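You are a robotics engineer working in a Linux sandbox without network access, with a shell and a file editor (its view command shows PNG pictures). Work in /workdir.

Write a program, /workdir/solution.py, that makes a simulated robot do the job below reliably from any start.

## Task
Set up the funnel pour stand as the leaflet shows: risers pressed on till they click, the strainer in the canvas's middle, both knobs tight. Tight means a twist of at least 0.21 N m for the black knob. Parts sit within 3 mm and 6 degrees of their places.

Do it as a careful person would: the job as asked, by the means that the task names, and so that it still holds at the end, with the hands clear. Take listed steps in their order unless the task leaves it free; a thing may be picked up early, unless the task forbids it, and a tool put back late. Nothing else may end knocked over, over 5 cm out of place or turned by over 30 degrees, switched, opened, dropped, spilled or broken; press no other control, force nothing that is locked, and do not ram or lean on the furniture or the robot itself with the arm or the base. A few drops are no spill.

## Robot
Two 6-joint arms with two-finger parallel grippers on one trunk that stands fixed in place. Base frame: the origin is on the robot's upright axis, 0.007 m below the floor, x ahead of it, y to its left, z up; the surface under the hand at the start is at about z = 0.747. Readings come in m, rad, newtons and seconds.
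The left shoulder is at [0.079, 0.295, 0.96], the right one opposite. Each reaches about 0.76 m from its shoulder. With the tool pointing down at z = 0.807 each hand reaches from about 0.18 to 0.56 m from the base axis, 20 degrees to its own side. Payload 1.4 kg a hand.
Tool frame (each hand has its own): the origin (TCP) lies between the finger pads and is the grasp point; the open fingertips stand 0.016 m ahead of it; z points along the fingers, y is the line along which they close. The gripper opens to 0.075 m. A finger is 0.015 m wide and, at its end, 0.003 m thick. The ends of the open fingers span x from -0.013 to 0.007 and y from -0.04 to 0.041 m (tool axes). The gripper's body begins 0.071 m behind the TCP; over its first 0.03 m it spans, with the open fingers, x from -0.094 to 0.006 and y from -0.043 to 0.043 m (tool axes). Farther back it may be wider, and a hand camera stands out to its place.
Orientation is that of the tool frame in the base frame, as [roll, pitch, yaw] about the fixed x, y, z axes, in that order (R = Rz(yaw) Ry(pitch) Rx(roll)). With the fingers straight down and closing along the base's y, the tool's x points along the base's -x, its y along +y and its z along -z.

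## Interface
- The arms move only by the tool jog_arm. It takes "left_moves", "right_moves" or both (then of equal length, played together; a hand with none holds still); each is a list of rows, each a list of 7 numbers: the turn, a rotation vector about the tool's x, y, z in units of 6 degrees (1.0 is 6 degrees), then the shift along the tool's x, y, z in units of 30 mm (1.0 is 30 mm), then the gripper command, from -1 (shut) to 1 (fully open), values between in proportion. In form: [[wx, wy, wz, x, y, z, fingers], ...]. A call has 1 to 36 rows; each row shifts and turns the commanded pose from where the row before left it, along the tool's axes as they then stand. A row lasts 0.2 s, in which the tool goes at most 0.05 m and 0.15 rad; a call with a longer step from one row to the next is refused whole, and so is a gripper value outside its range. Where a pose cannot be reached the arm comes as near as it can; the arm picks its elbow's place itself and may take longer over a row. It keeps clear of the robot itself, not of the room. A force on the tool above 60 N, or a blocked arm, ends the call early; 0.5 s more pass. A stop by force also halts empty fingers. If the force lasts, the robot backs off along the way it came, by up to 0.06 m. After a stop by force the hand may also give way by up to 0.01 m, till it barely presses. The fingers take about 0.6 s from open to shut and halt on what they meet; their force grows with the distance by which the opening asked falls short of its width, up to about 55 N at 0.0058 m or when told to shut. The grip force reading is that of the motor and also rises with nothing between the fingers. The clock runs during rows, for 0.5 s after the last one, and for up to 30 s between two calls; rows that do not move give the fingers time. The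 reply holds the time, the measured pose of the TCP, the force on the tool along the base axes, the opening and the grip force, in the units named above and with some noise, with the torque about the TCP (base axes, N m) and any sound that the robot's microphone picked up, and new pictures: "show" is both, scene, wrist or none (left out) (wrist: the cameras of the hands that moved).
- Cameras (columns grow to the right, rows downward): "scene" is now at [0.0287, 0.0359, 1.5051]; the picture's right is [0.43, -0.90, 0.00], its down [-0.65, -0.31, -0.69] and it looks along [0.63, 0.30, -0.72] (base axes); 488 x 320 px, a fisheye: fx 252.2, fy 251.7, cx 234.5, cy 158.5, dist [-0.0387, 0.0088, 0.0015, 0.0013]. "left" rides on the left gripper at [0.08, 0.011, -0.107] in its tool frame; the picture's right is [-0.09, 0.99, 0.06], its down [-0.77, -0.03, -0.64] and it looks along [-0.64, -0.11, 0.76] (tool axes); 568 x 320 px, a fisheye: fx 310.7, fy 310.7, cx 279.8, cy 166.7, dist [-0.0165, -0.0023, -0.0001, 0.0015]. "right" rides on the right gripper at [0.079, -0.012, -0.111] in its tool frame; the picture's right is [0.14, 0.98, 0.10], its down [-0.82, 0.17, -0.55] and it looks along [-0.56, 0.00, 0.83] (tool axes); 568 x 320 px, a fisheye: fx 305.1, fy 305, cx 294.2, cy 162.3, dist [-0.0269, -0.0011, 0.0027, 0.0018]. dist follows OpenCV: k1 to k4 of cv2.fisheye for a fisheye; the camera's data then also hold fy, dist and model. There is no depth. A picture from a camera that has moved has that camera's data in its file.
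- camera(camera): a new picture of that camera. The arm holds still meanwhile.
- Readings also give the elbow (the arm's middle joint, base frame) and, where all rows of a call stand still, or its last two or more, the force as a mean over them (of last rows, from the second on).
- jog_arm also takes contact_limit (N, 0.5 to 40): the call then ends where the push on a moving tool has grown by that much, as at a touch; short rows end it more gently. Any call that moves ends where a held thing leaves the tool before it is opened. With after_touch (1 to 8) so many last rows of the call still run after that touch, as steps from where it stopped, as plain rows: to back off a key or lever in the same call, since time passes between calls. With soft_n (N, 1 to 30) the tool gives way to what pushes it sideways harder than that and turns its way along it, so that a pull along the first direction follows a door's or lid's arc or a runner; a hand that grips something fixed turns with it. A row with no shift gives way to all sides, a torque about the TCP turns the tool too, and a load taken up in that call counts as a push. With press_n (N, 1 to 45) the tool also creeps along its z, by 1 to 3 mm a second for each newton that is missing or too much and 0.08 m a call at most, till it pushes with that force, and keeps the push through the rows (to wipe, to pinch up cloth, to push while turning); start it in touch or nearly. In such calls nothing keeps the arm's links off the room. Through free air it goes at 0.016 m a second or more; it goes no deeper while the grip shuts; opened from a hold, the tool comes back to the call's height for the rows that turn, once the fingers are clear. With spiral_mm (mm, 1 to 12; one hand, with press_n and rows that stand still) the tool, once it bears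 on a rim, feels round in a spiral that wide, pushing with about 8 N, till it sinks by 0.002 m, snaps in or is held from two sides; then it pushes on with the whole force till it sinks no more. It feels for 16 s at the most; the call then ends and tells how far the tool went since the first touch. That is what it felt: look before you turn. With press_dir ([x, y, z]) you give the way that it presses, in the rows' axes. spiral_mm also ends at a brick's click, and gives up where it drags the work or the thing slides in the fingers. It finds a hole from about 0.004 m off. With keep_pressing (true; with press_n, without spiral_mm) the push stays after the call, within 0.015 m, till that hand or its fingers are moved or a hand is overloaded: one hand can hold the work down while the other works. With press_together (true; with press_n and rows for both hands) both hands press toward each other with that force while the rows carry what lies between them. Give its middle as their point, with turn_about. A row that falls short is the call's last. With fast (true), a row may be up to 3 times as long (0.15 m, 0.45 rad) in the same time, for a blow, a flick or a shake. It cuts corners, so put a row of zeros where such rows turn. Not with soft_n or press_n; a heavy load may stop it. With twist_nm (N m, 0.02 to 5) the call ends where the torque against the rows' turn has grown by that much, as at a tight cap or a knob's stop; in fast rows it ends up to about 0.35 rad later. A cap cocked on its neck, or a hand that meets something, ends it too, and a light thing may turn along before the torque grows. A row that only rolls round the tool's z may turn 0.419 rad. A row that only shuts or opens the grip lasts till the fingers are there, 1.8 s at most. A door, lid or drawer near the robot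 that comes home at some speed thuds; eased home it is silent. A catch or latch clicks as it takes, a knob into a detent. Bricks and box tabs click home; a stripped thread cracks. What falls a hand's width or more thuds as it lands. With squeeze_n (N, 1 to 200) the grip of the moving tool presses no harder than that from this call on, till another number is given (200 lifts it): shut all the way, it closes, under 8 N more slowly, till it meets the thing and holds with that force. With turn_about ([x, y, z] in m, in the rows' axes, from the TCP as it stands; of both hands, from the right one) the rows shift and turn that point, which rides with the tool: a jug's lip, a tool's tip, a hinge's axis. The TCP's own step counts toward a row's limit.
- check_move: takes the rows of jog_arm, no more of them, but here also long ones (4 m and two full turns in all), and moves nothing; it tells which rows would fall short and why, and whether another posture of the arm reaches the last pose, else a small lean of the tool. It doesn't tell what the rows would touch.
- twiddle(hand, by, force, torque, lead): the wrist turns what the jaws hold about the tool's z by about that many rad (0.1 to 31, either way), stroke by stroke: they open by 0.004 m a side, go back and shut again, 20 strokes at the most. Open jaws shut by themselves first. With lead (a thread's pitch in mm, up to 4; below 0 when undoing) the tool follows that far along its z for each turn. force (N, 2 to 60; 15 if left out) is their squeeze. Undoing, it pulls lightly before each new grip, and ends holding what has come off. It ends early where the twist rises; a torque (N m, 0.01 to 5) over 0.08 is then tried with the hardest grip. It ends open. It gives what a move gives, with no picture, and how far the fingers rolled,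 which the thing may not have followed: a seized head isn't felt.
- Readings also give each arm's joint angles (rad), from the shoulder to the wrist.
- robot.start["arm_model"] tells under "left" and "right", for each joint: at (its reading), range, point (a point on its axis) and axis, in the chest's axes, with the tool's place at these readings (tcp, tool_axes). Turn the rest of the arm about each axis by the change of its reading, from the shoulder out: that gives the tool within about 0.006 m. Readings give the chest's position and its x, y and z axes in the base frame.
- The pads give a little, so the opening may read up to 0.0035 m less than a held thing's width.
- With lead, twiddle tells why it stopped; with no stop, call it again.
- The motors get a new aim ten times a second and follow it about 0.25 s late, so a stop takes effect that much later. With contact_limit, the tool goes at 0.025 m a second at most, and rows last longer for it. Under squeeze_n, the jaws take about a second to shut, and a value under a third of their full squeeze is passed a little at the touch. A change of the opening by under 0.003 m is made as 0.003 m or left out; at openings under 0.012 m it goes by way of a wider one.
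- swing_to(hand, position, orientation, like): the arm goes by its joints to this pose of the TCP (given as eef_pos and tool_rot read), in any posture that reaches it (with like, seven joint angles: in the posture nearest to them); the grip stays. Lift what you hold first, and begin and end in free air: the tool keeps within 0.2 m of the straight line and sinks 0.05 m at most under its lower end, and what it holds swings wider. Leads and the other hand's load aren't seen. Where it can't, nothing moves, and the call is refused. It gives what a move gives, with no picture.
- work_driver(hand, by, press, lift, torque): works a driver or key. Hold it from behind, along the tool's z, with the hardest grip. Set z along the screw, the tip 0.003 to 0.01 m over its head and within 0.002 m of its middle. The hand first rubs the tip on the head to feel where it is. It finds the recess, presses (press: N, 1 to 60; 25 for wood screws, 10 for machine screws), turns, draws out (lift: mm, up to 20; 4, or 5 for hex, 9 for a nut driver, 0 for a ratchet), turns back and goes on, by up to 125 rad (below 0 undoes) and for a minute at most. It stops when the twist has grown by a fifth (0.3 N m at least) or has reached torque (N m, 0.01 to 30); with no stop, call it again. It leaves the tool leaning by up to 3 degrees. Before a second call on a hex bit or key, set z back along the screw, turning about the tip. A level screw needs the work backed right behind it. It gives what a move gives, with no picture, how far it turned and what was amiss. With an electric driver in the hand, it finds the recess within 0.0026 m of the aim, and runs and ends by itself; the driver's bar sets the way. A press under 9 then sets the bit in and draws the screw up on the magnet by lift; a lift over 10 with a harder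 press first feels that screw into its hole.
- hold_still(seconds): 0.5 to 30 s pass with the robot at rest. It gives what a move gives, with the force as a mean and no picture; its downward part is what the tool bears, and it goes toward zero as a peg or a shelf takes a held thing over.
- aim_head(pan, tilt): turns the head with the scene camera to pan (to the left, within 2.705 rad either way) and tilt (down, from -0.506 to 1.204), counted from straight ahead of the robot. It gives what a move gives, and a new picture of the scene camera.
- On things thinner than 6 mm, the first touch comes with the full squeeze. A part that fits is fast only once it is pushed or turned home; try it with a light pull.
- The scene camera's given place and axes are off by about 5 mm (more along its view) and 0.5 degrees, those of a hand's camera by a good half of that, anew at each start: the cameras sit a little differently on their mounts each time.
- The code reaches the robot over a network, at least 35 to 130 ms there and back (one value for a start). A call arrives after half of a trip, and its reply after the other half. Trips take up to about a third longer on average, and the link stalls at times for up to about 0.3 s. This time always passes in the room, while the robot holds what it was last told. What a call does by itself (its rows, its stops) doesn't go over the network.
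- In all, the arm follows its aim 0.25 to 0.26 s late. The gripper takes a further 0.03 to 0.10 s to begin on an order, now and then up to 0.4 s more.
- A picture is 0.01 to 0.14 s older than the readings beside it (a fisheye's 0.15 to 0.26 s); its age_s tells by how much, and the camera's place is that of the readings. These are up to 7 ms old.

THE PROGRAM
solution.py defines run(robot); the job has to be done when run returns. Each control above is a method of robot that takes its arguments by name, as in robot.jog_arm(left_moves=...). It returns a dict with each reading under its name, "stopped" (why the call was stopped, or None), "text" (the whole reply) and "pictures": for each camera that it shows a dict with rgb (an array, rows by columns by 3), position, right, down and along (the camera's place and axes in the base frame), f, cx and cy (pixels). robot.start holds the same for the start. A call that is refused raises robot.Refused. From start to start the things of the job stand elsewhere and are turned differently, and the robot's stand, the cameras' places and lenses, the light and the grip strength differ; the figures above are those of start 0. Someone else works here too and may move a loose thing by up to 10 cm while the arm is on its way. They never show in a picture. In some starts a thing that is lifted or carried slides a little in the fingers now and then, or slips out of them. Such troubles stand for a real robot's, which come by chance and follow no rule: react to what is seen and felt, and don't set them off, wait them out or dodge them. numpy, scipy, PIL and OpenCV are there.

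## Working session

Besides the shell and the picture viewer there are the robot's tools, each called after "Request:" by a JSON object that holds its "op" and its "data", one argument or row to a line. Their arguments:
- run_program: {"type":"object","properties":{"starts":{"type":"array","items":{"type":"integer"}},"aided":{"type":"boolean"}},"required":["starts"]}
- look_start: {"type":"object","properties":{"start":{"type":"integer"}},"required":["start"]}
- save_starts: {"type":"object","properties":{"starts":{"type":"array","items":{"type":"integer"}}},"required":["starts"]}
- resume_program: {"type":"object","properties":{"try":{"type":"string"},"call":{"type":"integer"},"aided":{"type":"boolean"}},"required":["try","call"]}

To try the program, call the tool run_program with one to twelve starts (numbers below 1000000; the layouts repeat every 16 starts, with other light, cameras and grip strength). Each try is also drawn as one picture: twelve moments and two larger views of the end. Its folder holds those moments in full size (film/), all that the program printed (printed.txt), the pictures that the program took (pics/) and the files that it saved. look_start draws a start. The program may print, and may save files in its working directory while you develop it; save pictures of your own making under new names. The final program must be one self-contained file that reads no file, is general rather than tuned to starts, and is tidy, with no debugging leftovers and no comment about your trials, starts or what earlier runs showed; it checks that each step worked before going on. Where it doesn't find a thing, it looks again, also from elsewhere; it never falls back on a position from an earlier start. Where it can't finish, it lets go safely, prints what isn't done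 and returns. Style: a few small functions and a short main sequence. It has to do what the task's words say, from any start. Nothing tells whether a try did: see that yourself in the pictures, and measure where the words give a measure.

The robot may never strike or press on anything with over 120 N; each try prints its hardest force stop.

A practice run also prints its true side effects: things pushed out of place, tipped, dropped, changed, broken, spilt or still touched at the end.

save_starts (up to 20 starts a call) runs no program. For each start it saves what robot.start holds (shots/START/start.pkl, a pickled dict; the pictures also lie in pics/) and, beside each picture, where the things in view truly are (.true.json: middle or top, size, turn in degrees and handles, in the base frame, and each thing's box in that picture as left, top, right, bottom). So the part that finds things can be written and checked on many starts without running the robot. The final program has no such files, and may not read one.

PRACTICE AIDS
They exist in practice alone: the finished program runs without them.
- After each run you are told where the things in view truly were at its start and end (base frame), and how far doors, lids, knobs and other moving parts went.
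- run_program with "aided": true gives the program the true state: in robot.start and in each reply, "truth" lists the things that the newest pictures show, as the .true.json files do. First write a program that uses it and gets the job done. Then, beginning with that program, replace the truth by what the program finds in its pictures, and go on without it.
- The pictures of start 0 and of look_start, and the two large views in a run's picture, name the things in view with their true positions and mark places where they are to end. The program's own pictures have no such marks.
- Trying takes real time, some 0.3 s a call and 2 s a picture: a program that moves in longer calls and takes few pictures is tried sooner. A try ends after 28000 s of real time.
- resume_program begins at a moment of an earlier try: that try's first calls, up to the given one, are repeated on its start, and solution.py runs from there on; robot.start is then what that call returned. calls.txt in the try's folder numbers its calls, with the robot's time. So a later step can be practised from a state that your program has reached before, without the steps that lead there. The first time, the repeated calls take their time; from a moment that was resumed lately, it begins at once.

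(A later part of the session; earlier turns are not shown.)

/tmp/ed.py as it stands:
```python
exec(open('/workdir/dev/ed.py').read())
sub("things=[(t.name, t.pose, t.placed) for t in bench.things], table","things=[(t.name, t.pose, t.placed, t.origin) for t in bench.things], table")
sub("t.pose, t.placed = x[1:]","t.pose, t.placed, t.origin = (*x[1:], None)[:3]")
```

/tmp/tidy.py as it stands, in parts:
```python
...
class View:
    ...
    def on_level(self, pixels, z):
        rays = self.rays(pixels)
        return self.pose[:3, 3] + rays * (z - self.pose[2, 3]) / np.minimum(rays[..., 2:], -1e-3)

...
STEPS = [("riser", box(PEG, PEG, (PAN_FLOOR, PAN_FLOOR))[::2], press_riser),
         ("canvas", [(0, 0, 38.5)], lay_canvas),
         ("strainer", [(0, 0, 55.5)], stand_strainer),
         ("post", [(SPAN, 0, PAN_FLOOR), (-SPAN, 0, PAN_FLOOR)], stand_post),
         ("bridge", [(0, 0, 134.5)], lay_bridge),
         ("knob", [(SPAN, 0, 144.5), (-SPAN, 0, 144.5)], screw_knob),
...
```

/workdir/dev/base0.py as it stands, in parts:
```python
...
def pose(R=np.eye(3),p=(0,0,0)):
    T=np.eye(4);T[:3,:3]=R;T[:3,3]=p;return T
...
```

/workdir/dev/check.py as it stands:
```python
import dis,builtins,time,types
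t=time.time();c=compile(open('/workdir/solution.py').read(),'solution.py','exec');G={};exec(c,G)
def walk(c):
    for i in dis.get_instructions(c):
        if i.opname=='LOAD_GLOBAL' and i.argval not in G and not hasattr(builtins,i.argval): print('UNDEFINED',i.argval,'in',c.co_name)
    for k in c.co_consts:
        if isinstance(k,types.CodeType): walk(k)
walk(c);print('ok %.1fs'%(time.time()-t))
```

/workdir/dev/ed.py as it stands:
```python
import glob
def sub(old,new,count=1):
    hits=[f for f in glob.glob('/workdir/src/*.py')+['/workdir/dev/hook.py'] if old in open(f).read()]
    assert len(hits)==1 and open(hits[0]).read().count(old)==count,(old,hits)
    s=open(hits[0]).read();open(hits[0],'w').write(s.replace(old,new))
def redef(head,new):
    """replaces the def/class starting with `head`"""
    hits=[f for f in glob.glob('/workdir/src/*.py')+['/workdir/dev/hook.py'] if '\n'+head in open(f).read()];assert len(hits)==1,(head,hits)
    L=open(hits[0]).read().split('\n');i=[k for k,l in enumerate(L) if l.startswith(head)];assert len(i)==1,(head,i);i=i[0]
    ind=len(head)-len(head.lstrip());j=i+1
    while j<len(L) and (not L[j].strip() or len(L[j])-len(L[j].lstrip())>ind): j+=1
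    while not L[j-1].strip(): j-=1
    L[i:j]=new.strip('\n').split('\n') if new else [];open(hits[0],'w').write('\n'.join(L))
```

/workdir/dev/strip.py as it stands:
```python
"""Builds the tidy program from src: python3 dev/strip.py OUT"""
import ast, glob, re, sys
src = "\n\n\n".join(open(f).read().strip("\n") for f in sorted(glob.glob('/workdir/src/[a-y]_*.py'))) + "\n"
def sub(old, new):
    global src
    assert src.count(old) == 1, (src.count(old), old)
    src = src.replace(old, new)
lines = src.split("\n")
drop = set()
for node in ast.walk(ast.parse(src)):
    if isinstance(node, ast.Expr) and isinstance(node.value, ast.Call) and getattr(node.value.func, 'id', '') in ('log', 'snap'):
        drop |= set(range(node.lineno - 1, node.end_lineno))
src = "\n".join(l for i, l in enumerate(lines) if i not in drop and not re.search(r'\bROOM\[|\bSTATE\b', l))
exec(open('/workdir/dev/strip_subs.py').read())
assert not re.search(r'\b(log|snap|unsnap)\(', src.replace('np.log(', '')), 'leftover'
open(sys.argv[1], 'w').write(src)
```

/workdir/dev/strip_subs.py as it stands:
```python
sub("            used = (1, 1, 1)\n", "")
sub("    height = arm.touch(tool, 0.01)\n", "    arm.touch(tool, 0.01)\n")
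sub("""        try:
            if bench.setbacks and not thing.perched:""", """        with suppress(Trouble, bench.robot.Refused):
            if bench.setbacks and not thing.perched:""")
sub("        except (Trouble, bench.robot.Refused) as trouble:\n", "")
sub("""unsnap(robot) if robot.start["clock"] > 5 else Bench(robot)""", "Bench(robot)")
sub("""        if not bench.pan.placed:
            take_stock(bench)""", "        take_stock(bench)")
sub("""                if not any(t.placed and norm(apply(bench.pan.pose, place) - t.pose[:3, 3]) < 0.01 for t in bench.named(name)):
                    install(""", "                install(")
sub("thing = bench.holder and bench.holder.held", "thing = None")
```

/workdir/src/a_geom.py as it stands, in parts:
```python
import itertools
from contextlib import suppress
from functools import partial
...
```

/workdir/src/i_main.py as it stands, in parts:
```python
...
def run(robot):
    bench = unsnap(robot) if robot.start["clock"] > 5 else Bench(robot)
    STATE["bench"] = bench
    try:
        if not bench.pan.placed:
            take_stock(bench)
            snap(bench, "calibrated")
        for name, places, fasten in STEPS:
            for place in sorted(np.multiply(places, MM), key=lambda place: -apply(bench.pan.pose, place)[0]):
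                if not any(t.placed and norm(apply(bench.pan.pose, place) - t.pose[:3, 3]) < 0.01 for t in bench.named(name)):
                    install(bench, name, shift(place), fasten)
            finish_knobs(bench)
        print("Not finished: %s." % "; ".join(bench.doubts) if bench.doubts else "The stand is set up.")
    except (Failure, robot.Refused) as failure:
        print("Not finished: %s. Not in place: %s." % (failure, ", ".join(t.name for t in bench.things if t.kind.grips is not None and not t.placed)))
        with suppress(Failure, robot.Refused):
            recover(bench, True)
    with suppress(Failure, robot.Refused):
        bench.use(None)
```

```bash
cd /workdir && for r in 058 066 067; do for d in runs/${r}_*; do echo -n "$d slants: "; grep -h "slant" $d/log.txt | awk '$NF>0.1{printf "%s ", $NF}'; echo -n " | canvas drag: "; grep -h hooked $d/log.txt | tail -1 | sed 's/.*\[/[/'; done; done; cat dev/tr.py
```

```text
runs/058_start26 slants: 0.200  | canvas drag: [0. 0.]
runs/058_start35 slants:  | canvas drag: [-3. -1.]
runs/058_start38 slants:  | canvas drag: [ 1. -1.]
runs/058_start40 slants: 0.160  | canvas drag: [0. 0.]
runs/058_start49 slants:  | canvas drag: [0. 0.]
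runs/058_start50 slants: 0.120 0.260 0.120 0.140 0.320 0.460  | canvas drag: [-11.   0.]
runs/058_start55 slants: 0.140  | canvas drag: [0. 0.]
runs/058_start57 slants: 0.200 0.340  | canvas drag: [0. 0.]
runs/058_start59 slants:  | canvas drag: [0. 0.]
runs/058_start60 slants: 0.220 0.220  | canvas drag: [0. 0.]
runs/058_start62 slants:  | canvas drag: [0. 0.]
runs/058_start63 slants:  | canvas drag: [0. 0.]
runs/066_start64 slants:  | canvas drag: [0. 0.]
runs/066_start65 slants:  | canvas drag: [0. 0.]
runs/066_start66 slants:  | canvas drag: [0. 0.]
runs/066_start67 slants:  | canvas drag: [0. 0.]
runs/066_start68 slants:  | canvas drag: [-1.  0.]
runs/066_start69 slants:  | canvas drag: [0. 0.]
runs/066_start70 slants:  | canvas drag: [0. 0.]
runs/066_start71 slants: 0.120 0.260 0.360  | canvas drag: [0. 0.]
runs/066_start72 slants:  | canvas drag: [-3.  1.]
runs/066_start74 slants:  | canvas drag: [0. 0.]
runs/066_start75 slants:  | canvas drag: [0. 0.]
runs/066_start77 slants:  | canvas drag: [0. 0.]
runs/067_start100 slants: 0.140 0.200  | canvas drag: [-1.  0.]
runs/067_start101 slants:  | canvas drag: [0. 0.]
runs/067_start102 slants:  | canvas drag: [-3. 11.]
runs/067_start103 slants:  | canvas drag: [0. 0.]
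runs/067_start104 slants:  | canvas drag: [-7.  2.]
runs/067_start105 slants: 0.180 0.340 0.180 0.300 0.120 0.220 0.140  | canvas drag: [0. 0.]
runs/067_start106 slants:  | canvas drag: [0. 0.]
runs/067_start107 slants:  | canvas drag: [0. 0.]
runs/067_start108 slants:  | canvas drag: [0. 0.]
runs/067_start109 slants:  | canvas drag: [-1.  0.]
runs/067_start110 slants:  | canvas drag: [0. 0.]
runs/067_start111 slants:  | canvas drag: [0. 0.]
"""tr.py run name [min mm] [from] [to]: when a thing truly moved"""
exec(open('/workdir/dev/vz.py').read())
import sys
last=None;seen=0;A=sys.argv+[None]*3
for e in entries(A[1].replace('/','_start')):
    if not int(A[4] or 0)<=e['i']<=int(A[5] or 1e9): continue
    if 'thud' in e['r'].get('text',''): print('  thud #%d'%e['i'])
    ts=[t for t in e['r'].get('truth') or [] if A[2] in t['name']]
    if ts:
        now=np.array([[*t['centre'],t['tilt']/1000] for t in ts])
        for c,t in zip(now,ts):
            if last is None or norm(last-c,axis=1).min()>float(A[3] or 4)/1000: print('#%s..%d'%(seen if last is not None else '',e['i']),t['centre'],'tilt',t['tilt'],'yaw',t['yaw']);last=c[None] if last is None else np.vstack([last,c])
        seen=e['i']
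```

```bash
cd /workdir && cat > solution.py <<'E'
def run(robot):
    robot.camera(camera="scene")
E
```

```text
(no output)
```

Request:
{"op": "resume_program", "data": {
  "try": "067_start105",
  "call": 479,
  "aided": true
}}

```text
start 105: the program ran to its end; ended at 899 s after 1 calls; force stops 0; side effects: rig riser0 is still touched; rig riser0 does not stay where it was left; picture: runs/068_start105/film.png
truly, at the start (base frame, m): drip pan middle [0.556, 0.032, 0.762], turned -74.0 degrees; primed canvas middle [0.593, 0.34, 0.79], turned -156.0 degrees; pink strainer middle [0.401, -0.441, 0.758], turned -81.0 degrees; square post middle [0.463, 0.3, 0.755], turned 87.0 degrees; square post middle [0.395, 0.299, 0.755], turned 107.0 degrees; oak bridge middle [0.347, 0.065, 0.764], turned 103.0 degrees; purple funnel middle [0.358, -0.301, 0.778], turned -23.0 degrees; white funnel middle [0.51, -0.436, 0.778], turned 74.0 degrees; teal funnel middle [0.362, -0.221, 0.778], turned -125.0 degrees; yellow riser middle [0.351, -0.408, 0.76], turned -69.0 degrees; yellow riser middle [0.675, -0.197, 0.76], turned -55.0 degrees; yellow riser middle [0.512, -0.225, 0.76], turned -174.0 degrees; yellow riser middle [0.434, -0.305, 0.76], turned -136.0 degrees; black knob middle [0.682, -0.4, 0.753], turned 32.0 degrees; black knob middle [0.392, -0.132, 0.753], turned -111.0 degrees; wooden trestle middle [0.368, 0.067, 0.752], turned -65.0 degrees
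truly, at the end (base frame, m): drip pan middle [0.618, 0.006, 0.762], turned -80.0 degrees; primed canvas middle [0.593, 0.34, 0.79], turned -156.0 degrees; pink strainer middle [0.401, -0.441, 0.758], turned -81.0 degrees; square post middle [0.463, 0.3, 0.755], turned 87.0 degrees; square post middle [0.395, 0.299, 0.755], turned 107.0 degrees; oak bridge middle [0.345, 0.068, 0.764], turned 103.0 degrees; purple funnel middle [0.358, -0.301, 0.778], turned -23.0 degrees; white funnel middle [0.51, -0.436, 0.778], turned 74.0 degrees; teal funnel middle [0.362, -0.221, 0.778], turned -125.0 degrees; yellow riser middle [0.653, 0.054, 0.774], turned -44.0 degrees; yellow riser middle [0.675, -0.197, 0.76], turned -55.0 degrees; yellow riser middle [0.667, -0.028, 0.773], turned -108.0 degrees; yellow riser middle [0.434, -0.305, 0.76], turned -136.0 degrees; black knob middle [0.682, -0.4, 0.753], turned 32.0 degrees; black knob middle [0.392, -0.132, 0.753], turned -111.0 degrees; leaflet middle [0.836, -0.018, 0.878], turned -83.0 degrees
truly, parts that move: white box lid flap turns from 90 (shut) to 0 (open) degrees: 0 at the start, 0 to 0 on the way, 0 at the end
```

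```bash
cd /workdir && cat > /tmp/e2.py <<'E'
exec(open('/workdir/dev/ed.py').read())
sub('''import itertools
from contextlib''','''"""Sets up the funnel pour stand: risers, canvas, strainer, posts, bridge, knobs and funnels, in the leaflet's order.

Things are found by fitting their outlines to the pictures. Each part is picked by sight, passed over the table where
it needs another hold, lined up with its seat under both hands' cameras, felt in and checked. STEPS and run come last."""
import itertools
from contextlib''')
sub('''    except (Failure, robot.Refused) as failure:
''','''    except (Failure, robot.Refused, ValueError) as failure:
''')
E
python3 /tmp/e2.py && python3 dev/strip.py solution.py && python3 dev/check.py && cat src/[a-y]_*.py > /tmp/cat.py && diff /tmp/cat.py solution.py | grep -v "^< *log(" | grep -v "^[0-9]" | grep -v "^---"; grep -n "#" solution.py | cut -c1-190; python3 - <<'E'
import ast,re
s=open('/workdir/solution.py').read();t=ast.parse(s)
names={}
for n in ast.walk(t):
    if isinstance(n,ast.Name): names.setdefault(n.id,[0,0])[isinstance(n.ctx,ast.Load)]+=1
    if isinstance(n,ast.Attribute): names.setdefault(n.attr,[0,0])[isinstance(n.ctx,ast.Load)]+=1
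    if isinstance(n,(ast.FunctionDef,ast.ClassDef)): names.setdefault(n.name,[0,0])[0]+=1
print('never loaded:',[k for k,v in names.items() if not v[1]])
for f in ast.walk(t):
    if isinstance(f,ast.FunctionDef):
        st={n.id for n in ast.walk(f) if isinstance(n,ast.Name) and isinstance(n.ctx,ast.Store)}|{a.arg for a in f.args.args}
        ld={n.id for n in ast.walk(f) if isinstance(n,ast.Name) and isinstance(n.ctx,ast.Load)}
        if st-ld-{'_','self'}: print(f.name,st-ld)
print(max(map(len,s.split('\n'))))
E
```

```text
ok 1.6s
> 
> 
<                 if cost < least and len(room): ROOM[0] = (up, down, rise[:2], '%.3f %d/%d apart %.3f berth %.3f' % (room.min(), room.argmin(), len(room), apart.min(), berth.min()))
<         ROOM[1] = least
<             if ROOM[1] > 1.5: log("TIGHT", ROOM[1], ROOM[0])
<             used = (1, 1, 1)
<         if force: log("  slant", slant)
<         take[arm, grip], grasps[arm, grip][:3, 2], tools[spot, arm, grip][:3, 2], tools[spot, arm, grip][:3, 3])
<     height = arm.touch(tool, 0.01)
>     arm.touch(tool, 0.01)
<     P = STATE.get('P', UPRIGHT)
<             snap(bench, "holding " + thing.name)
<     thing = bench.holder and bench.holder.held
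>     thing = None
<         try:
>         with suppress(Trouble, bench.robot.Refused):
<                 snap(bench, name)
<         except (Trouble, bench.robot.Refused) as trouble:
<     bench = unsnap(robot) if robot.start["clock"] > 5 else Bench(robot)
<     STATE["bench"] = bench
>     bench = Bench(robot)
<         if not bench.pan.placed:
<             take_stock(bench)
<             snap(bench, "calibrated")
>         take_stock(bench)
<                 if not any(t.placed and norm(apply(bench.pan.pose, place) - t.pose[:3, 3]) < 0.01 for t in bench.named(name)):
<                     install(bench, name, shift(place), fasten)
>                 install(bench, name, shift(place), fasten)
22:# ---------------------------------------------------------------- poses
88:# ---------------------------------------------------------------- shapes (given in mm)
198:# ---------------------------------------------------------------- pictures
200:RESTING = [0.01, 0.01, 0.004, 0.012, 0.012, 0.2]  # how far a thing on the table may differ from a guess
397:        if kind.shape.half[2] * norm(start[:2, 3] - centre[:2]) > 2 * MM * (view.pose[2, 3] - centre[2]):  # a tall thing looks different there
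430:# ---------------------------------------------------------------- the robot's shape and joints
441:# Balls (x, y, z, radius) that fill the moving parts, for keeping clear of things.
500:# ---------------------------------------------------------------- the kit
566:CANVAS_BITE = 23  # by which the fingertips reach over the canvas's edge; any deeper, they would wedge its rest in the frame
582:# Colours: the lowest and highest redness, yellowness and brightness against the table.
593:# ---------------------------------------------------------------- the arms
596:FRICTION = np.array([6.5, 6, 7, 9, 11, 11]) / 1000  # rad by which a joint's command leads before it moves
597:LOAD_FRICTION, DROOP = np.array([(0, 46, 32, 60, 60, 0), (0, 10, 27, 0, 0, 0)]) / 1000  # the same, per metre of gravity's lever
598:PLAY = np.array([3.5, 2.1, 0.6, 1.4, 2.5, 1.5]) / 1000  # rad by which a motor leads its link
599:STIFFNESS = np.array([80, 80, 80, 10, 10, 10])  # N m per rad of lead
600:FINENESS = np.array([10, 10, 10, 1, 1, 1])  # of the tool's readings, against those of the joints
601:NEAR = np.array([0.8 * MM, 0.8 * MM, 2.2 * MM, 0.025, 0.025, 0.012])  # how far off the tool counts as there
602:BERTH, HEADROOM = 0.035, 0.1  # where it can, the hand keeps so far from what tips easily, and so high over the table
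603:LONGEST_LEAD = 0.228  # by which the commanded pose may lie off the tool
604:# The hand is lifted by the shoulder, by the elbow, or by both while it swings off to its own side.
854:# ---------------------------------------------------------------- the bench
856:FOUND, SURE = 0.32, 0.45  # the lowest scores that count as a sighting, and as a sure one
1113:# ---------------------------------------------------------------- choosing how to hold and pass a part
1121:SIGHT_LINE = np.linspace((0.06, 0, -0.11), (0.016, 0, -0.022), 5)  # from the camera to a part, as the hand comes near
1187:    take += bench.setbacks * np.random.default_rng(bench.setbacks).random(take.shape)  # a retry takes another grip
1208:# ---------------------------------------------------------------- taking, carrying and letting go
1210:TOO_LOW = 8 * MM  # a part that sinks so far below its seat has missed it
1211:STANDING = [0.01, 0.01, 0.004, 0.008, 0.008, 0.03]  # how far the stand may differ from where it was last seen
1221:    if score < FOUND:  # what stands in front may hide less than it is thought to
1433:# ---------------------------------------------------------------- the leaflet's steps
1437:NOTCH, TIGHT = np.pi / 16, 0.29  # a knob is turned notch by notch (rad) till its twist has grown by so much (N m)
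1483:            with suppress(Trouble):  # a hard push may be reported as a blocked arm
1496:            with suppress(Trouble):  # the canvas is meant to leave the fingers
1606:            if not 0.025 < arm.width < 0.0335:  # the fingers have slid off its top, or have the bridge
1684:# Each step: the part, its seats in the pan's frame (mm; the orange stripe is at -y) and how it goes on.
1696:# ---------------------------------------------------------------- the job
never loaded: ['run', '__init__', 'on_level', '_']
survey {'score'}
152
```

```bash
cd /workdir && cat >> dev/strip_subs.py <<'E'
sub('''    def on_level(self, pixels, z):
        rays = self.rays(pixels)
        return self.pose[:3, 3] + rays * (z - self.pose[2, 3]) / np.minimum(rays[..., 2:], -1e-3)

''', '')
sub("score, pose, view = max(found, key=lambda entry: entry[0])", "_, pose, view = max(found, key=lambda entry: entry[0])")
E
python3 dev/strip.py solution.py && python3 dev/check.py && cp solution.py /tmp/final_v1.py && md5sum solution.py
```

```text
ok 1.4s
f24a28ea657b6dc636575a912858c604  solution.py
```

Request:
{"op": "run_program", "data": {
  "starts": [112,113,114,115,116,117,118,119,120,121,122,123]
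}}

```text
start 112: the program ran to its end; ended at 2459 s after 1374 calls; force stops 0; side effects: rig post0 on the floor; picture: runs/069_start112/film.png
truly, at the start (base frame, m): drip pan middle [0.502, 0.194, 0.764], turned -89.0 degrees; primed canvas middle [0.49, 0.463, 0.792], turned 92.0 degrees; pink strainer middle [0.385, -0.297, 0.759], turned 6.0 degrees; square post middle [0.297, 0.467, 0.757], turned 98.0 degrees; square post middle [0.368, 0.439, 0.757], turned 109.0 degrees; oak bridge middle [0.304, 0.207, 0.766], turned 100.0 degrees; purple funnel middle [0.641, -0.045, 0.78], turned 94.0 degrees; white funnel middle [0.32, -0.197, 0.78], turned -167.0 degrees; teal funnel middle [0.494, -0.074, 0.761], turned 158.0 degrees; yellow riser middle [0.426, -0.023, 0.762], turned 141.0 degrees; yellow riser middle [0.395, -0.203, 0.762], turned 76.0 degrees; yellow riser middle [0.287, -0.062, 0.762], turned -94.0 degrees; yellow riser middle [0.486, -0.21, 0.762], turned -49.0 degrees; black knob middle [0.3, 0.02, 0.755], turned -145.0 degrees; black knob middle [0.346, -0.016, 0.755], turned 168.0 degrees; wooden trestle middle [0.304, 0.207, 0.754], turned -90.0 degrees
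truly, at the end (base frame, m): drip pan middle [0.502, 0.194, 0.764], turned -89.0 degrees; primed canvas middle [0.502, 0.194, 0.793], turned 92.0 degrees; pink strainer middle [0.501, 0.194, 0.814], turned -19.0 degrees; square post middle [0.214, 0.473, 0.017], turned 102.0 degrees; square post middle [0.503, 0.068, 0.825], turned -89.0 degrees; oak bridge middle [0.304, 0.207, 0.766], turned 100.0 degrees; purple funnel middle [0.641, -0.045, 0.78], turned 94.0 degrees; white funnel middle [0.32, -0.197, 0.78], turned -167.0 degrees; teal funnel middle [0.494, -0.074, 0.761], turned 158.0 degrees; yellow riser middle [0.459, 0.235, 0.774], turned -113.0 degrees; yellow riser middle [0.543, 0.236, 0.774], turned 5.0 degrees; yellow riser middle [0.46, 0.151, 0.774], turned 65.0 degrees; black knob middle [0.3, 0.02, 0.755], turned -145.0 degrees; black knob middle [0.346, -0.016, 0.755], turned 168.0 degrees; wooden rest middle [0.467, 0.461, 0.772], turned -90.0 degrees; wooden trestle middle [0.304, 0.207, 0.754], turned -90.0 degrees
truly, parts that move: white box lid flap turns from 90 (shut) to 0 (open) degrees: 0 at the start, 0 to 0 on the way, 0 at the end
Not finished: the post isn't in its place. Not in place: bridge, purple funnel, teal funnel, post, white funnel, knob, knob.

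start 113: the program ran to its end; ended at 3034 s after 1670 calls; force stops 0; side effects: none; picture: runs/069_start113/film.png
truly, at the start (base frame, m): drip pan middle [0.449, -0.011, 0.755], turned -84.0 degrees; primed canvas middle [0.558, 0.295, 0.783], turned -59.0 degrees; pink strainer middle [0.336, -0.405, 0.75], turned -5.0 degrees; square post middle [0.231, 0.208, 0.748], turned 91.0 degrees; square post middle [0.433, 0.294, 0.748], turned 85.0 degrees; oak bridge middle [0.292, 0.024, 0.757], turned 94.0 degrees; purple funnel middle [0.457, -0.293, 0.771], turned 121.0 degrees; white funnel middle [0.362, -0.317, 0.771], turned -126.0 degrees; teal funnel middle [0.279, -0.271, 0.771], turned -99.0 degrees; yellow riser middle [0.378, -0.241, 0.753], turned 19.0 degrees; yellow riser middle [0.615, -0.202, 0.753], turned 173.0 degrees; yellow riser middle [0.321, -0.166, 0.753], turned -106.0 degrees; black knob middle [0.279, -0.438, 0.746], turned -90.0 degrees; black knob middle [0.468, -0.424, 0.746], turned -11.0 degrees; wooden trestle middle [0.292, 0.024, 0.745], turned -86.0 degrees; funnel stand middle [0.531, -0.293, 0.756], turned -77.0 degrees
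truly, at the end (base frame, m): drip pan middle [0.449, -0.012, 0.755], turned -83.0 degrees; primed canvas middle [0.449, -0.013, 0.785], turned -83.0 degrees; pink strainer middle [0.449, -0.012, 0.806], turned -119.0 degrees; square post middle [0.434, 0.112, 0.817], turned -86.0 degrees; square post middle [0.463, -0.136, 0.817], turned 94.0 degrees; oak bridge middle [0.448, -0.011, 0.876], turned 97.0 degrees; purple funnel middle [0.442, 0.045, 0.886], turned -5.0 degrees; white funnel middle [0.449, -0.01, 0.886], turned -143.0 degrees; teal funnel middle [0.455, -0.066, 0.886], turned 105.0 degrees; yellow riser middle [0.412, -0.058, 0.766], turned -72.0 degrees; yellow riser middle [0.495, -0.049, 0.766], turned 143.0 degrees; black knob middle [0.463, -0.136, 0.889], turned -13.0 degrees; black knob middle [0.434, 0.112, 0.889], turned 49.0 degrees; white box lid flap middle [0.331, 0.804, 0.739], turned to 0.0 degrees (shut 90.0, open 0.0)
truly, parts that move: white box lid flap turns from 90 (shut) to 0 (open) degrees: 0 at the start, 0 to 0 on the way, 0 at the end
The stand is set up.

start 114: the program ran to its end; ended at 1689 s after 873 calls; force stops 0; side effects: none; picture: runs/069_start114/film.png
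truly, at the start (base frame, m): drip pan middle [0.591, 0.04, 0.766], turned 88.0 degrees; primed canvas middle [0.595, 0.316, 0.794], turned 83.0 degrees; pink strainer middle [0.535, -0.452, 0.762], turned 41.0 degrees; square post middle [0.399, 0.198, 0.759], turned 81.0 degrees; square post middle [0.538, 0.314, 0.759], turned 81.0 degrees; oak bridge middle [0.416, -0.071, 0.768], turned 76.0 degrees; purple funnel middle [0.41, -0.302, 0.782], turned 19.0 degrees; white funnel middle [0.723, -0.312, 0.782], turned -8.0 degrees; teal funnel middle [0.341, -0.282, 0.782], turned -96.0 degrees; yellow riser middle [0.504, -0.305, 0.764], turned 62.0 degrees; yellow riser middle [0.7, -0.214, 0.764], turned -128.0 degrees; yellow riser middle [0.499, -0.378, 0.764], turned -177.0 degrees; yellow riser middle [0.405, -0.43, 0.764], turned -156.0 degrees; black knob middle [0.518, -0.212, 0.757], turned -149.0 degrees; black knob middle [0.325, -0.182, 0.757], turned -24.0 degrees; wooden trestle middle [0.43, -0.064, 0.756], turned -96.0 degrees
truly, at the end (base frame, m): drip pan middle [0.471, 0.04, 0.766], turned 91.0 degrees; primed canvas middle [0.566, 0.014, 0.784], turned -22.0 degrees; pink strainer middle [0.535, -0.452, 0.762], turned 41.0 degrees; square post middle [0.368, 0.205, 0.759], turned 69.0 degrees; square post middle [0.547, 0.313, 0.759], turned 72.0 degrees; oak bridge middle [0.352, -0.076, 0.768], turned 93.0 degrees; purple funnel middle [0.41, -0.302, 0.782], turned 19.0 degrees; white funnel middle [0.723, -0.312, 0.782], turned -8.0 degrees; teal funnel middle [0.341, -0.282, 0.782], turned -96.0 degrees; yellow riser middle [0.429, 0.081, 0.777], turned -110.0 degrees; yellow riser middle [0.43, -0.003, 0.777], turned -140.0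 degrees; yellow riser middle [0.514, -0.002, 0.777], turned 146.0 degrees; yellow riser middle [0.512, 0.082, 0.777], turned -162.0 degrees; black knob middle [0.518, -0.212, 0.757], turned -149.0 degrees; black knob middle [0.325, -0.182, 0.757], turned -24.0 degrees
Not finished: the canvas isn't in its place. Not in place: canvas, bridge, strainer, purple funnel, teal funnel, post, post, white funnel, knob, knob.

start 115: the program ran to its end; ended at 2873 s after 1652 calls; force stops 0; side effects: none; picture: runs/069_start115/film.png
truly, at the start (base frame, m): drip pan middle [0.42, 0.065, 0.758], turned -91.0 degrees; primed canvas middle [0.39, 0.366, 0.786], turned 74.0 degrees; pink strainer middle [0.333, -0.188, 0.753], turned 27.0 degrees; square post middle [0.276, 0.373, 0.751], turned 85.0 degrees; square post middle [0.326, 0.339, 0.751], turned 93.0 degrees; oak bridge middle [0.27, 0.049, 0.76], turned 90.0 degrees; purple funnel middle [0.353, -0.327, 0.774], turned 63.0 degrees; white funnel middle [0.385, -0.227, 0.755], turned 119.0 degrees; teal funnel middle [0.287, -0.41, 0.774], turned -154.0 degrees; yellow riser middle [0.264, -0.163, 0.756], turned 139.0 degrees; yellow riser middle [0.547, -0.182, 0.756], turned -159.0 degrees; yellow riser middle [0.264, -0.326, 0.756], turned -143.0 degrees; yellow riser middle [0.439, -0.393, 0.756], turned -80.0 degrees; black knob middle [0.238, -0.245, 0.749], turned 111.0 degrees; black knob middle [0.6, -0.343, 0.749], turned 137.0 degrees; wooden trestle middle [0.27, 0.049, 0.748], turned -90.0 degrees
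truly, at the end (base frame, m): drip pan middle [0.413, 0.063, 0.758], turned -90.0 degrees; primed canvas middle [0.413, 0.063, 0.787], turned 0.0 degrees; pink strainer middle [0.415, 0.063, 0.808], turned -161.0 degrees; square post middle [0.413, 0.188, 0.819], turned -93.0 degrees; square post middle [0.412, -0.062, 0.819], turned 88.0 degrees; oak bridge middle [0.413, 0.062, 0.879], turned 89.0 degrees; purple funnel middle [0.413, 0.118, 0.889], turned 179.0 degrees; white funnel middle [0.413, 0.062, 0.889], turned 33.0 degrees; teal funnel middle [0.412, 0.007, 0.889], turned 92.0 degrees; black knob middle [0.413, 0.188, 0.892], turned -132.0 degrees; black knob middle [0.412, -0.062, 0.892], turned -80.0 degrees; wooden rest middle [0.398, 0.363, 0.766], turned -105.0 degrees; white box lid flap middle [0.344, 0.86, 0.742], turned to 0.0 degrees (shut 90.0, open 0.0)
truly, parts that move: white box lid flap turns from 90 (shut) to 0 (open) degrees: 0 at the start, 0 to 0 on the way, 0 at the end
The stand is set up.

start 116: the program ran to its end; ended at 3059 s after 1677 calls; force stops 0; side effects: none; picture: runs/069_start116/film.png
truly, at the start (base frame, m): drip pan middle [0.543, -0.017, 0.75], turned 83.0 degrees; primed canvas middle [0.704, 0.252, 0.778], turned -161.0 degrees; pink strainer middle [0.307, -0.466, 0.746], turned -124.0 degrees; square post middle [0.363, 0.271, 0.743], turned 63.0 degrees; square post middle [0.486, 0.334, 0.743], turned 70.0 degrees; oak bridge middle [0.376, -0.089, 0.752], turned -78.0 degrees; purple funnel middle [0.624, -0.238, 0.766], turned -16.0 degrees; white funnel middle [0.467, -0.29, 0.766], turned 77.0 degrees; teal funnel middle [0.694, -0.446, 0.766], turned -32.0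 degrees; yellow riser middle [0.34, -0.362, 0.748], turned -14.0 degrees; yellow riser middle [0.375, -0.471, 0.748], turned 127.0 degrees; yellow riser middle [0.649, -0.344, 0.748], turned -115.0 degrees; yellow riser middle [0.363, -0.271, 0.748], turned -116.0 degrees; black knob middle [0.457, -0.21, 0.741], turned 65.0 degrees; black knob middle [0.42, -0.352, 0.741], turned 145.0 degrees; wooden trestle middle [0.373, -0.072, 0.74], turned -85.0 degrees
truly, at the end (base frame, m): drip pan middle [0.542, -0.017, 0.75], turned 83.0 degrees; primed canvas middle [0.542, -0.017, 0.78], turned 174.0 degrees; pink strainer middle [0.541, -0.017, 0.801], turned -107.0 degrees; square post middle [0.526, -0.141, 0.812], turned 80.0 degrees; square post middle [0.558, 0.107, 0.812], turned -100.0 degrees; oak bridge middle [0.541, -0.017, 0.871], turned -97.0 degrees; purple funnel middle [0.534, -0.072, 0.881], turned -16.0 degrees; white funnel middle [0.54, -0.016, 0.881], turned 160.0 degrees; teal funnel middle [0.548, 0.038, 0.881], turned 33.0 degrees; black knob middle [0.526, -0.141, 0.884], turned -98.0 degrees; black knob middle [0.558, 0.107, 0.884], turned -117.0 degrees
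The stand is set up.

start 117: the program ran to its end; ended at 3213 s after 1707 calls; force stops 0; side effects: none; picture: runs/069_start117/film.png
truly, at the start (base frame, m): drip pan middle [0.45, 0.048, 0.752], turned -83.0 degrees; primed canvas middle [0.511, 0.386, 0.78], turned 164.0 degrees; pink strainer middle [0.346, -0.363, 0.748], turned -39.0 degrees; square post middle [0.224, 0.36, 0.745], turned 76.0 degrees; square post middle [0.348, 0.323, 0.745], turned 47.0 degrees; oak bridge middle [0.276, 0.05, 0.754], turned 94.0 degrees; purple funnel middle [0.252, -0.397, 0.768], turned -138.0 degrees; white funnel middle [0.224, -0.216, 0.768], turned 18.0 degrees; teal funnel middle [0.581, -0.231, 0.768], turned 170.0 degrees; yellow riser middle [0.332, -0.298, 0.75], turned 49.0 degrees; yellow riser middle [0.204, -0.013, 0.75], turned 64.0 degrees; yellow riser middle [0.203, -0.306, 0.75], turned -150.0 degrees; yellow riser middle [0.331, -0.167, 0.75], turned 153.0 degrees; black knob middle [0.257, -0.141, 0.743], turned -47.0 degrees; black knob middle [0.193, -0.105, 0.743], turned 54.0 degrees; wooden trestle middle [0.273, 0.068, 0.742], turned -91.0 degrees
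truly, at the end (base frame, m): drip pan middle [0.45, 0.048, 0.752], turned -83.0 degrees; primed canvas middle [0.45, 0.048, 0.782], turned 97.0 degrees; pink strainer middle [0.451, 0.048, 0.803], turned 158.0 degrees; square post middle [0.435, 0.173, 0.814], turned -85.0 degrees; square post middle [0.465, -0.076, 0.814], turned -175.0 degrees; oak bridge middle [0.449, 0.048, 0.874], turned 97.0 degrees; purple funnel middle [0.442, 0.104, 0.884], turned 126.0 degrees; white funnel middle [0.449, 0.049, 0.884], turned -4.0 degrees; teal funnel middle [0.456, -0.007, 0.884], turned -32.0 degrees; black knob middle [0.464, -0.076, 0.887], turned 36.0 degrees; black knob middle [0.434, 0.173, 0.887], turned -4.0 degrees; wooden rest middle [0.497, 0.373, 0.76], turned -104.0 degrees; white box lid flap middle [0.334, 0.86, 0.736], turned to 0.0 degrees (shut 90.0, open 0.0)
truly, parts that move: white box lid flap turns from 90 (shut) to 0 (open) degrees: 0 at the start, 0 to 0 on the way, 0 at the end
The stand is set up.

start 118: the program ran to its end; ended at 3293 s after 1786 calls; force stops 0; side effects: none; picture: runs/069_start118/film.png
truly, at the start (base frame, m): drip pan middle [0.497, 0.251, 0.755], turned -73.0 degrees; primed canvas middle [0.429, 0.474, 0.783], turned 162.0 degrees; pink strainer middle [0.337, 0.158, 0.751], turned 151.0 degrees; square post middle [0.255, 0.431, 0.748], turned 124.0 degrees; square post middle [0.328, 0.46, 0.748], turned 106.0 degrees; oak bridge middle [0.242, 0.217, 0.757], turned 96.0 degrees; purple funnel middle [0.432, -0.133, 0.771], turned 145.0 degrees; white funnel middle [0.303, -0.143, 0.771], turned 90.0 degrees; teal funnel middle [0.319, 0.26, 0.771], turned -114.0 degrees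; yellow riser middle [0.498, -0.251, 0.753], turned -39.0 degrees; yellow riser middle [0.269, 0.014, 0.753], turned -21.0 degrees; yellow riser middle [0.345, -0.058, 0.753], turned 179.0 degrees; yellow riser middle [0.645, -0.116, 0.753], turned 124.0 degrees; black knob middle [0.346, -0.215, 0.746], turned 56.0 degrees; black knob middle [0.627, -0.218, 0.746], turned 22.0 degrees; wooden trestle middle [0.23, 0.219, 0.745], turned -82.0 degrees
truly, at the end (base frame, m): drip pan middle [0.497, 0.251, 0.755], turned -73.0 degrees; primed canvas middle [0.497, 0.252, 0.785], turned 107.0 degrees; pink strainer middle [0.498, 0.252, 0.806], turned 142.0 degrees; square post middle [0.461, 0.371, 0.817], turned -76.0 degrees; square post middle [0.534, 0.131, 0.817], turned -76.0 degrees; oak bridge middle [0.497, 0.252, 0.876], turned 107.0 degrees; purple funnel middle [0.481, 0.306, 0.886], turned 131.0 degrees; white funnel middle [0.498, 0.251, 0.886], turned -72.0 degrees; teal funnel middle [0.514, 0.198, 0.886], turned 127.0 degrees; black knob middle [0.534, 0.131, 0.889], turned 177.0 degrees; black knob middle [0.461, 0.371, 0.889], turned 108.0 degrees; wooden rest middle [0.419, 0.477, 0.763], turned -90.0 degrees; wooden trestle middle [0.23, 0.219, 0.745], turned -82.0 degrees
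The stand is set up.

start 119: the program ran to its end; ended at 3398 s after 1924 calls; force stops 0; side effects: none; picture: runs/069_start119/film.png
truly, at the start (base frame, m): drip pan middle [0.558, -0.061, 0.757], turned -79.0 degrees; primed canvas middle [0.666, 0.205, 0.785], turned 89.0 degrees; pink strainer middle [0.35, -0.337, 0.753], turned -108.0 degrees; square post middle [0.418, 0.196, 0.75], turned 93.0 degrees; square post middle [0.531, 0.243, 0.75], turned 71.0 degrees; oak bridge middle [0.373, -0.093, 0.759], turned 96.0 degrees; purple funnel middle [0.516, -0.508, 0.773], turned -156.0 degrees; white funnel middle [0.726, -0.514, 0.773], turned 167.0 degrees; teal funnel middle [0.513, -0.421, 0.773], turned 135.0 degrees; yellow riser middle [0.485, -0.35, 0.755], turned 63.0 degrees; yellow riser middle [0.418, -0.521, 0.755], turned -104.0 degrees; yellow riser middle [0.69, -0.257, 0.755], turned 108.0 degrees; yellow riser middle [0.44, -0.25, 0.755], turned -90.0 degrees; black knob middle [0.762, -0.432, 0.748], turned -148.0 degrees; black knob middle [0.426, -0.336, 0.748], turned -18.0 degrees; wooden trestle middle [0.365, -0.104, 0.747], turned -95.0 degrees
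truly, at the end (base frame, m): drip pan middle [0.543, -0.06, 0.757], turned -81.0 degrees; primed canvas middle [0.543, -0.061, 0.787], turned 100.0 degrees; pink strainer middle [0.543, -0.06, 0.808], turned -61.0 degrees; square post middle [0.563, -0.184, 0.819], turned 97.0 degrees; square post middle [0.522, 0.063, 0.819], turned 97.0 degrees; oak bridge middle [0.544, -0.059, 0.878], turned 99.0 degrees; purple funnel middle [0.535, -0.004, 0.888], turned -46.0 degrees; white funnel middle [0.543, -0.059, 0.888], turned -92.0 degrees; teal funnel middle [0.553, -0.113, 0.888], turned 113.0 degrees; black knob middle [0.522, 0.063, 0.891], turned 87.0 degrees; black knob middle [0.563, -0.184, 0.891], turned 79.0 degrees
The stand is set up.

start 120: the program ran to its end; ended at 2951 s after 1666 calls; force stops 0; side effects: none; picture: runs/069_start120/film.png
truly, at the start (base frame, m): drip pan middle [0.538, -0.104, 0.761], turned -88.0 degrees; primed canvas middle [0.577, 0.169, 0.789], turned 61.0 degrees; pink strainer middle [0.262, -0.434, 0.757], turned -8.0 degrees; square post middle [0.345, 0.198, 0.754], turned 72.0 degrees; square post middle [0.454, 0.172, 0.754], turned 44.0 degrees; oak bridge middle [0.36, -0.025, 0.763], turned 90.0 degrees; purple funnel middle [0.635, -0.41, 0.777], turned -163.0 degrees; white funnel middle [0.329, -0.442, 0.777], turned -25.0 degrees; teal funnel middle [0.433, -0.563, 0.777], turned 68.0 degrees; yellow riser middle [0.463, -0.305, 0.759], turned -171.0 degrees; yellow riser middle [0.317, -0.326, 0.759], turned -103.0 degrees; yellow riser middle [0.297, -0.228, 0.759], turned -160.0 degrees; yellow riser middle [0.38, -0.499, 0.759], turned -92.0 degrees; black knob middle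 [0.267, -0.532, 0.752], turned -85.0 degrees; black knob middle [0.615, -0.476, 0.752], turned -141.0 degrees; wooden trestle middle [0.367, -0.044, 0.751], turned -88.0 degrees
truly, at the end (base frame, m): drip pan middle [0.537, -0.104, 0.761], turned -89.0 degrees; primed canvas middle [0.537, -0.104, 0.791], turned 91.0 degrees; pink strainer middle [0.538, -0.104, 0.812], turned 18.0 degrees; square post middle [0.539, -0.229, 0.823], turned 88.0 degrees; square post middle [0.535, 0.021, 0.823], turned -92.0 degrees; oak bridge middle [0.537, -0.104, 0.882], turned 91.0 degrees; purple funnel middle [0.536, -0.047, 0.892], turned -130.0 degrees; white funnel middle [0.537, -0.103, 0.892], turned -178.0 degrees; teal funnel middle [0.539, -0.161, 0.892], turned -133.0 degrees; yellow riser middle [0.58, -0.146, 0.772], turned -36.0 degrees; yellow riser middle [0.496, -0.147, 0.772], turned -41.0 degrees; black knob middle [0.539, -0.229, 0.895], turned 112.0 degrees; black knob middle [0.535, 0.021, 0.895], turned -38.0 degrees; white box right lid wing middle [0.422, 0.805, 0.745], turned to 0.0 degrees (shut 90.0, open 0.0)
truly, parts that move: white box right lid wing turns from 90 (shut) to 0 (open) degrees: 0 at the start, 0 to 0 on the way, 0 at the end
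The stand is set up.

start 121: the program ran to its end; ended at 1238 s after 570 calls; force stops 0; side effects: none; picture: runs/069_start121/film.png
truly, at the start (base frame, m): drip pan middle [0.556, 0.032, 0.762], turned -74.0 degrees; primed canvas middle [0.593, 0.34, 0.79], turned -156.0 degrees; pink strainer middle [0.401, -0.441, 0.758], turned -81.0 degrees; square post middle [0.463, 0.3, 0.755], turned 87.0 degrees; square post middle [0.395, 0.299, 0.755], turned 106.0 degrees; oak bridge middle [0.347, 0.065, 0.764], turned 103.0 degrees; purple funnel middle [0.358, -0.301, 0.778], turned -23.0 degrees; white funnel middle [0.509, -0.437, 0.778], turned 74.0 degrees; teal funnel middle [0.362, -0.221, 0.778], turned -125.0 degrees; yellow riser middle [0.35, -0.408, 0.76], turned -69.0 degrees; yellow riser middle [0.675, -0.198, 0.76], turned -55.0 degrees; yellow riser middle [0.512, -0.226, 0.76], turned -175.0 degrees; yellow riser middle [0.434, -0.305, 0.76], turned -136.0 degrees; black knob middle [0.682, -0.4, 0.753], turned 32.0 degrees; black knob middle [0.392, -0.132, 0.753], turned -111.0 degrees; wooden trestle middle [0.368, 0.067, 0.752], turned -65.0 degrees
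truly, at the end (base frame, m): drip pan middle [0.556, 0.032, 0.762], turned -74.0 degrees; primed canvas middle [0.593, 0.34, 0.79], turned -156.0 degrees; pink strainer middle [0.401, -0.441, 0.758], turned -81.0 degrees; square post middle [0.463, 0.3, 0.755], turned 87.0 degrees; square post middle [0.395, 0.299, 0.755], turned 106.0 degrees; oak bridge middle [0.347, 0.065, 0.764], turned 103.0 degrees; purple funnel middle [0.358, -0.301, 0.778], turned -23.0 degrees; white funnel middle [0.509, -0.437, 0.778], turned 74.0 degrees; teal funnel middle [0.362, -0.221, 0.778], turned -125.0 degrees; yellow riser middle [0.35, -0.408, 0.76], turned -69.0 degrees; yellow riser middle [0.675, -0.198, 0.76], turned -55.0 degrees; yellow riser middle [0.455, -0.054, 0.763], turned 158.0 degrees; yellow riser middle [0.434, -0.305, 0.76], turned -136.0 degrees; black knob middle [0.682, -0.4, 0.753], turned 32.0 degrees; black knob middle [0.392, -0.132, 0.753], turned -111.0 degrees; white box lid flap middle [0.359, 0.829, 0.746], turned to 0.0 degrees (shut 90.0, open 0.0)
truly, parts that move: white box lid flap turns from 90 (shut) to 0 (open) degrees: 0 at the start, 0 to 0 on the way, 0 at the end
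Not finished: the riser isn't in its place. Not in place: canvas, bridge, strainer, purple funnel, teal funnel, riser, riser, riser, riser, post, post, white funnel, knob, knob.

start 122: the program ran to its end; ended at 1604 s after 871 calls; force stops 0; side effects: none; picture: runs/069_start122/film.png
truly, at the start (base frame, m): drip pan middle [0.562, 0.045, 0.763], turned -77.0 degrees; primed canvas middle [0.524, 0.308, 0.791], turned 154.0 degrees; pink strainer middle [0.361, -0.388, 0.759], turned 162.0 degrees; square post middle [0.293, 0.295, 0.756], turned 88.0 degrees; square post middle [0.372, 0.342, 0.756], turned 78.0 degrees; oak bridge middle [0.34, 0.035, 0.765], turned 102.0 degrees; purple funnel middle [0.467, -0.296, 0.779], turned 180.0 degrees; white funnel middle [0.479, -0.376, 0.779], turned -49.0 degrees; teal funnel middle [0.704, -0.355, 0.779], turned 154.0 degrees; yellow riser middle [0.67, -0.213, 0.761], turned 55.0 degrees; yellow riser middle [0.351, -0.223, 0.761], turned -176.0 degrees; yellow riser middle [0.458, -0.206, 0.761], turned -100.0 degrees; yellow riser middle [0.412, -0.24, 0.761], turned 44.0 degrees; black knob middle [0.533, -0.382, 0.754], turned -92.0 degrees; black knob middle [0.775, -0.248, 0.754], turned 174.0 degrees; wooden trestle middle [0.328, 0.023, 0.753], turned -93.0 degrees
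truly, at the end (base frame, m): drip pan middle [0.562, 0.045, 0.763], turned -77.0 degrees; primed canvas middle [0.562, 0.045, 0.793], turned 103.0 degrees; pink strainer middle [0.561, 0.044, 0.814], turned 140.0 degrees; square post middle [0.293, 0.295, 0.756], turned 88.0 degrees; square post middle [0.494, -0.213, 0.756], turned -167.0 degrees; oak bridge middle [0.34, 0.035, 0.765], turned 102.0 degrees; purple funnel middle [0.467, -0.296, 0.779], turned 180.0 degrees; white funnel middle [0.479, -0.376, 0.779], turned -49.0 degrees; teal funnel middle [0.704, -0.355, 0.779], turned 154.0 degrees; yellow riser middle [0.512, 0.076, 0.774], turned -29.0 degrees; yellow riser middle [0.594, 0.095, 0.774], turned -59.0 degrees; yellow riser middle [0.531, -0.005, 0.774], turned 144.0 degrees; black knob middle [0.533, -0.382, 0.754], turned -92.0 degrees; black knob middle [0.775, -0.248, 0.754], turned 174.0 degrees; white box lid flap middle [0.332, 0.824, 0.747], turned to 0.0 degrees (shut 90.0, open 0.0)
truly, parts that move: white box lid flap turns from 90 (shut) to 0 (open) degrees: 0 at the start, 0 to 0 on the way, 0 at the end; white box right lid wing turns from 90 (shut) to 0 (open) degrees: 0 at the start, 0 to 0 on the way, 0 at the end
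Not finished: the post isn't in its place. Not in place: bridge, purple funnel, teal funnel, post, post, white funnel, knob, knob.

start 123: the program ran to its end; ended at 3044 s after 1780 calls; force stops 0; side effects: none; picture: runs/069_start123/film.png
truly, at the start (base frame, m): drip pan middle [0.4, 0.108, 0.748], turned -87.0 degrees; primed canvas middle [0.421, 0.383, 0.776], turned -73.0 degrees; pink strainer middle [0.608, -0.076, 0.744], turned 9.0 degrees; square post middle [0.271, 0.455, 0.741], turned 95.0 degrees; square post middle [0.339, 0.372, 0.741], turned 67.0 degrees; oak bridge middle [0.249, 0.152, 0.75], turned 96.0 degrees; purple funnel middle [0.684, -0.239, 0.764], turned 61.0 degrees; white funnel middle [0.597, -0.271, 0.764], turned 69.0 degrees; teal funnel middle [0.391, -0.309, 0.764], turned 156.0 degrees; yellow riser middle [0.227, -0.249, 0.746], turned 167.0 degrees; yellow riser middle [0.354, -0.215, 0.746], turned -54.0 degrees; yellow riser middle [0.3, -0.267, 0.746], turned -93.0 degrees; yellow riser middle [0.578, -0.141, 0.746], turned 125.0 degrees; black knob middle [0.375, -0.124, 0.739], turned 169.0 degrees; black knob middle [0.265, -0.145, 0.739], turned -38.0 degrees; wooden trestle middle [0.25, 0.158, 0.738], turned -85.0 degrees
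truly, at the end (base frame, m): drip pan middle [0.4, 0.108, 0.748], turned -87.0 degrees; primed canvas middle [0.4, 0.107, 0.778], turned -86.0 degrees; pink strainer middle [0.401, 0.107, 0.799], turned -22.0 degrees; square post middle [0.406, -0.017, 0.81], turned 90.0 degrees; square post middle [0.393, 0.232, 0.81], turned -89.0 degrees; oak bridge middle [0.4, 0.108, 0.869], turned 93.0 degrees; purple funnel middle [0.397, 0.163, 0.879], turned 120.0 degrees; white funnel middle [0.401, 0.108, 0.879], turned 165.0 degrees; teal funnel middle [0.403, 0.052, 0.879], turned -27.0 degrees; black knob middle [0.406, -0.017, 0.882], turned -36.0 degrees; black knob middle [0.393, 0.232, 0.882], turned -100.0 degrees; wooden rest middle [0.418, 0.39, 0.756], turned -76.0 degrees
The stand is set up.
```

```bash
cd /workdir; ls runs/069_start121 runs/069_start121/film; ls runs/069_start121/pics | head -8; ls runs/069_start121/pics | wc -l; sed -n 100,112p runs/069_start121/calls.txt | cut -c1-400; cat $(ls runs/069_start121/pics/*.json | sed -n 20p)
```

```text
runs/069_start121:
calls.txt
film
film.png
pics
printed.txt
solution.py

runs/069_start121/film:
00_0s.png
01_65s.png
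02_113s.png
03_166s.png
04_252s.png
05_357s.png
06_469s.png
07_638s.png
08_818s.png
09_997s.png
10_1139s.png
11_1238s.png
000_left.json
000_left.png
000_right.json
000_right.png
000_scene.json
000_scene.png
006_scene.json
006_scene.png
304
100 242.3 s jog_arm
101 244.1 s jog_arm
102 245.4 s jog_arm
103 247.0 s jog_arm
104 248.3 s jog_arm
105 249.7 s jog_arm
106 251.6 s jog_arm
107 253.3 s jog_arm
108 253.4 s camera
109 263.5 s jog_arm
110 264.3 s swing_to
111 264.3 s camera
112 266.1 s jog_arm
{"position": [0.3791, -0.3823, 0.9983], "right": [0.9067, 0.4218, 0.0036], "down": [0.3932, -0.848, 0.3556], "along": [0.153, -0.321, -0.9347], "f": 311.5, "cx": 278.2, "cy": 167.3, "fy": 311.4, "dist": [-0.0543, 0.0102, -0.0007, 0.0019], "model": "fisheye", "age_s": 0.22}
```

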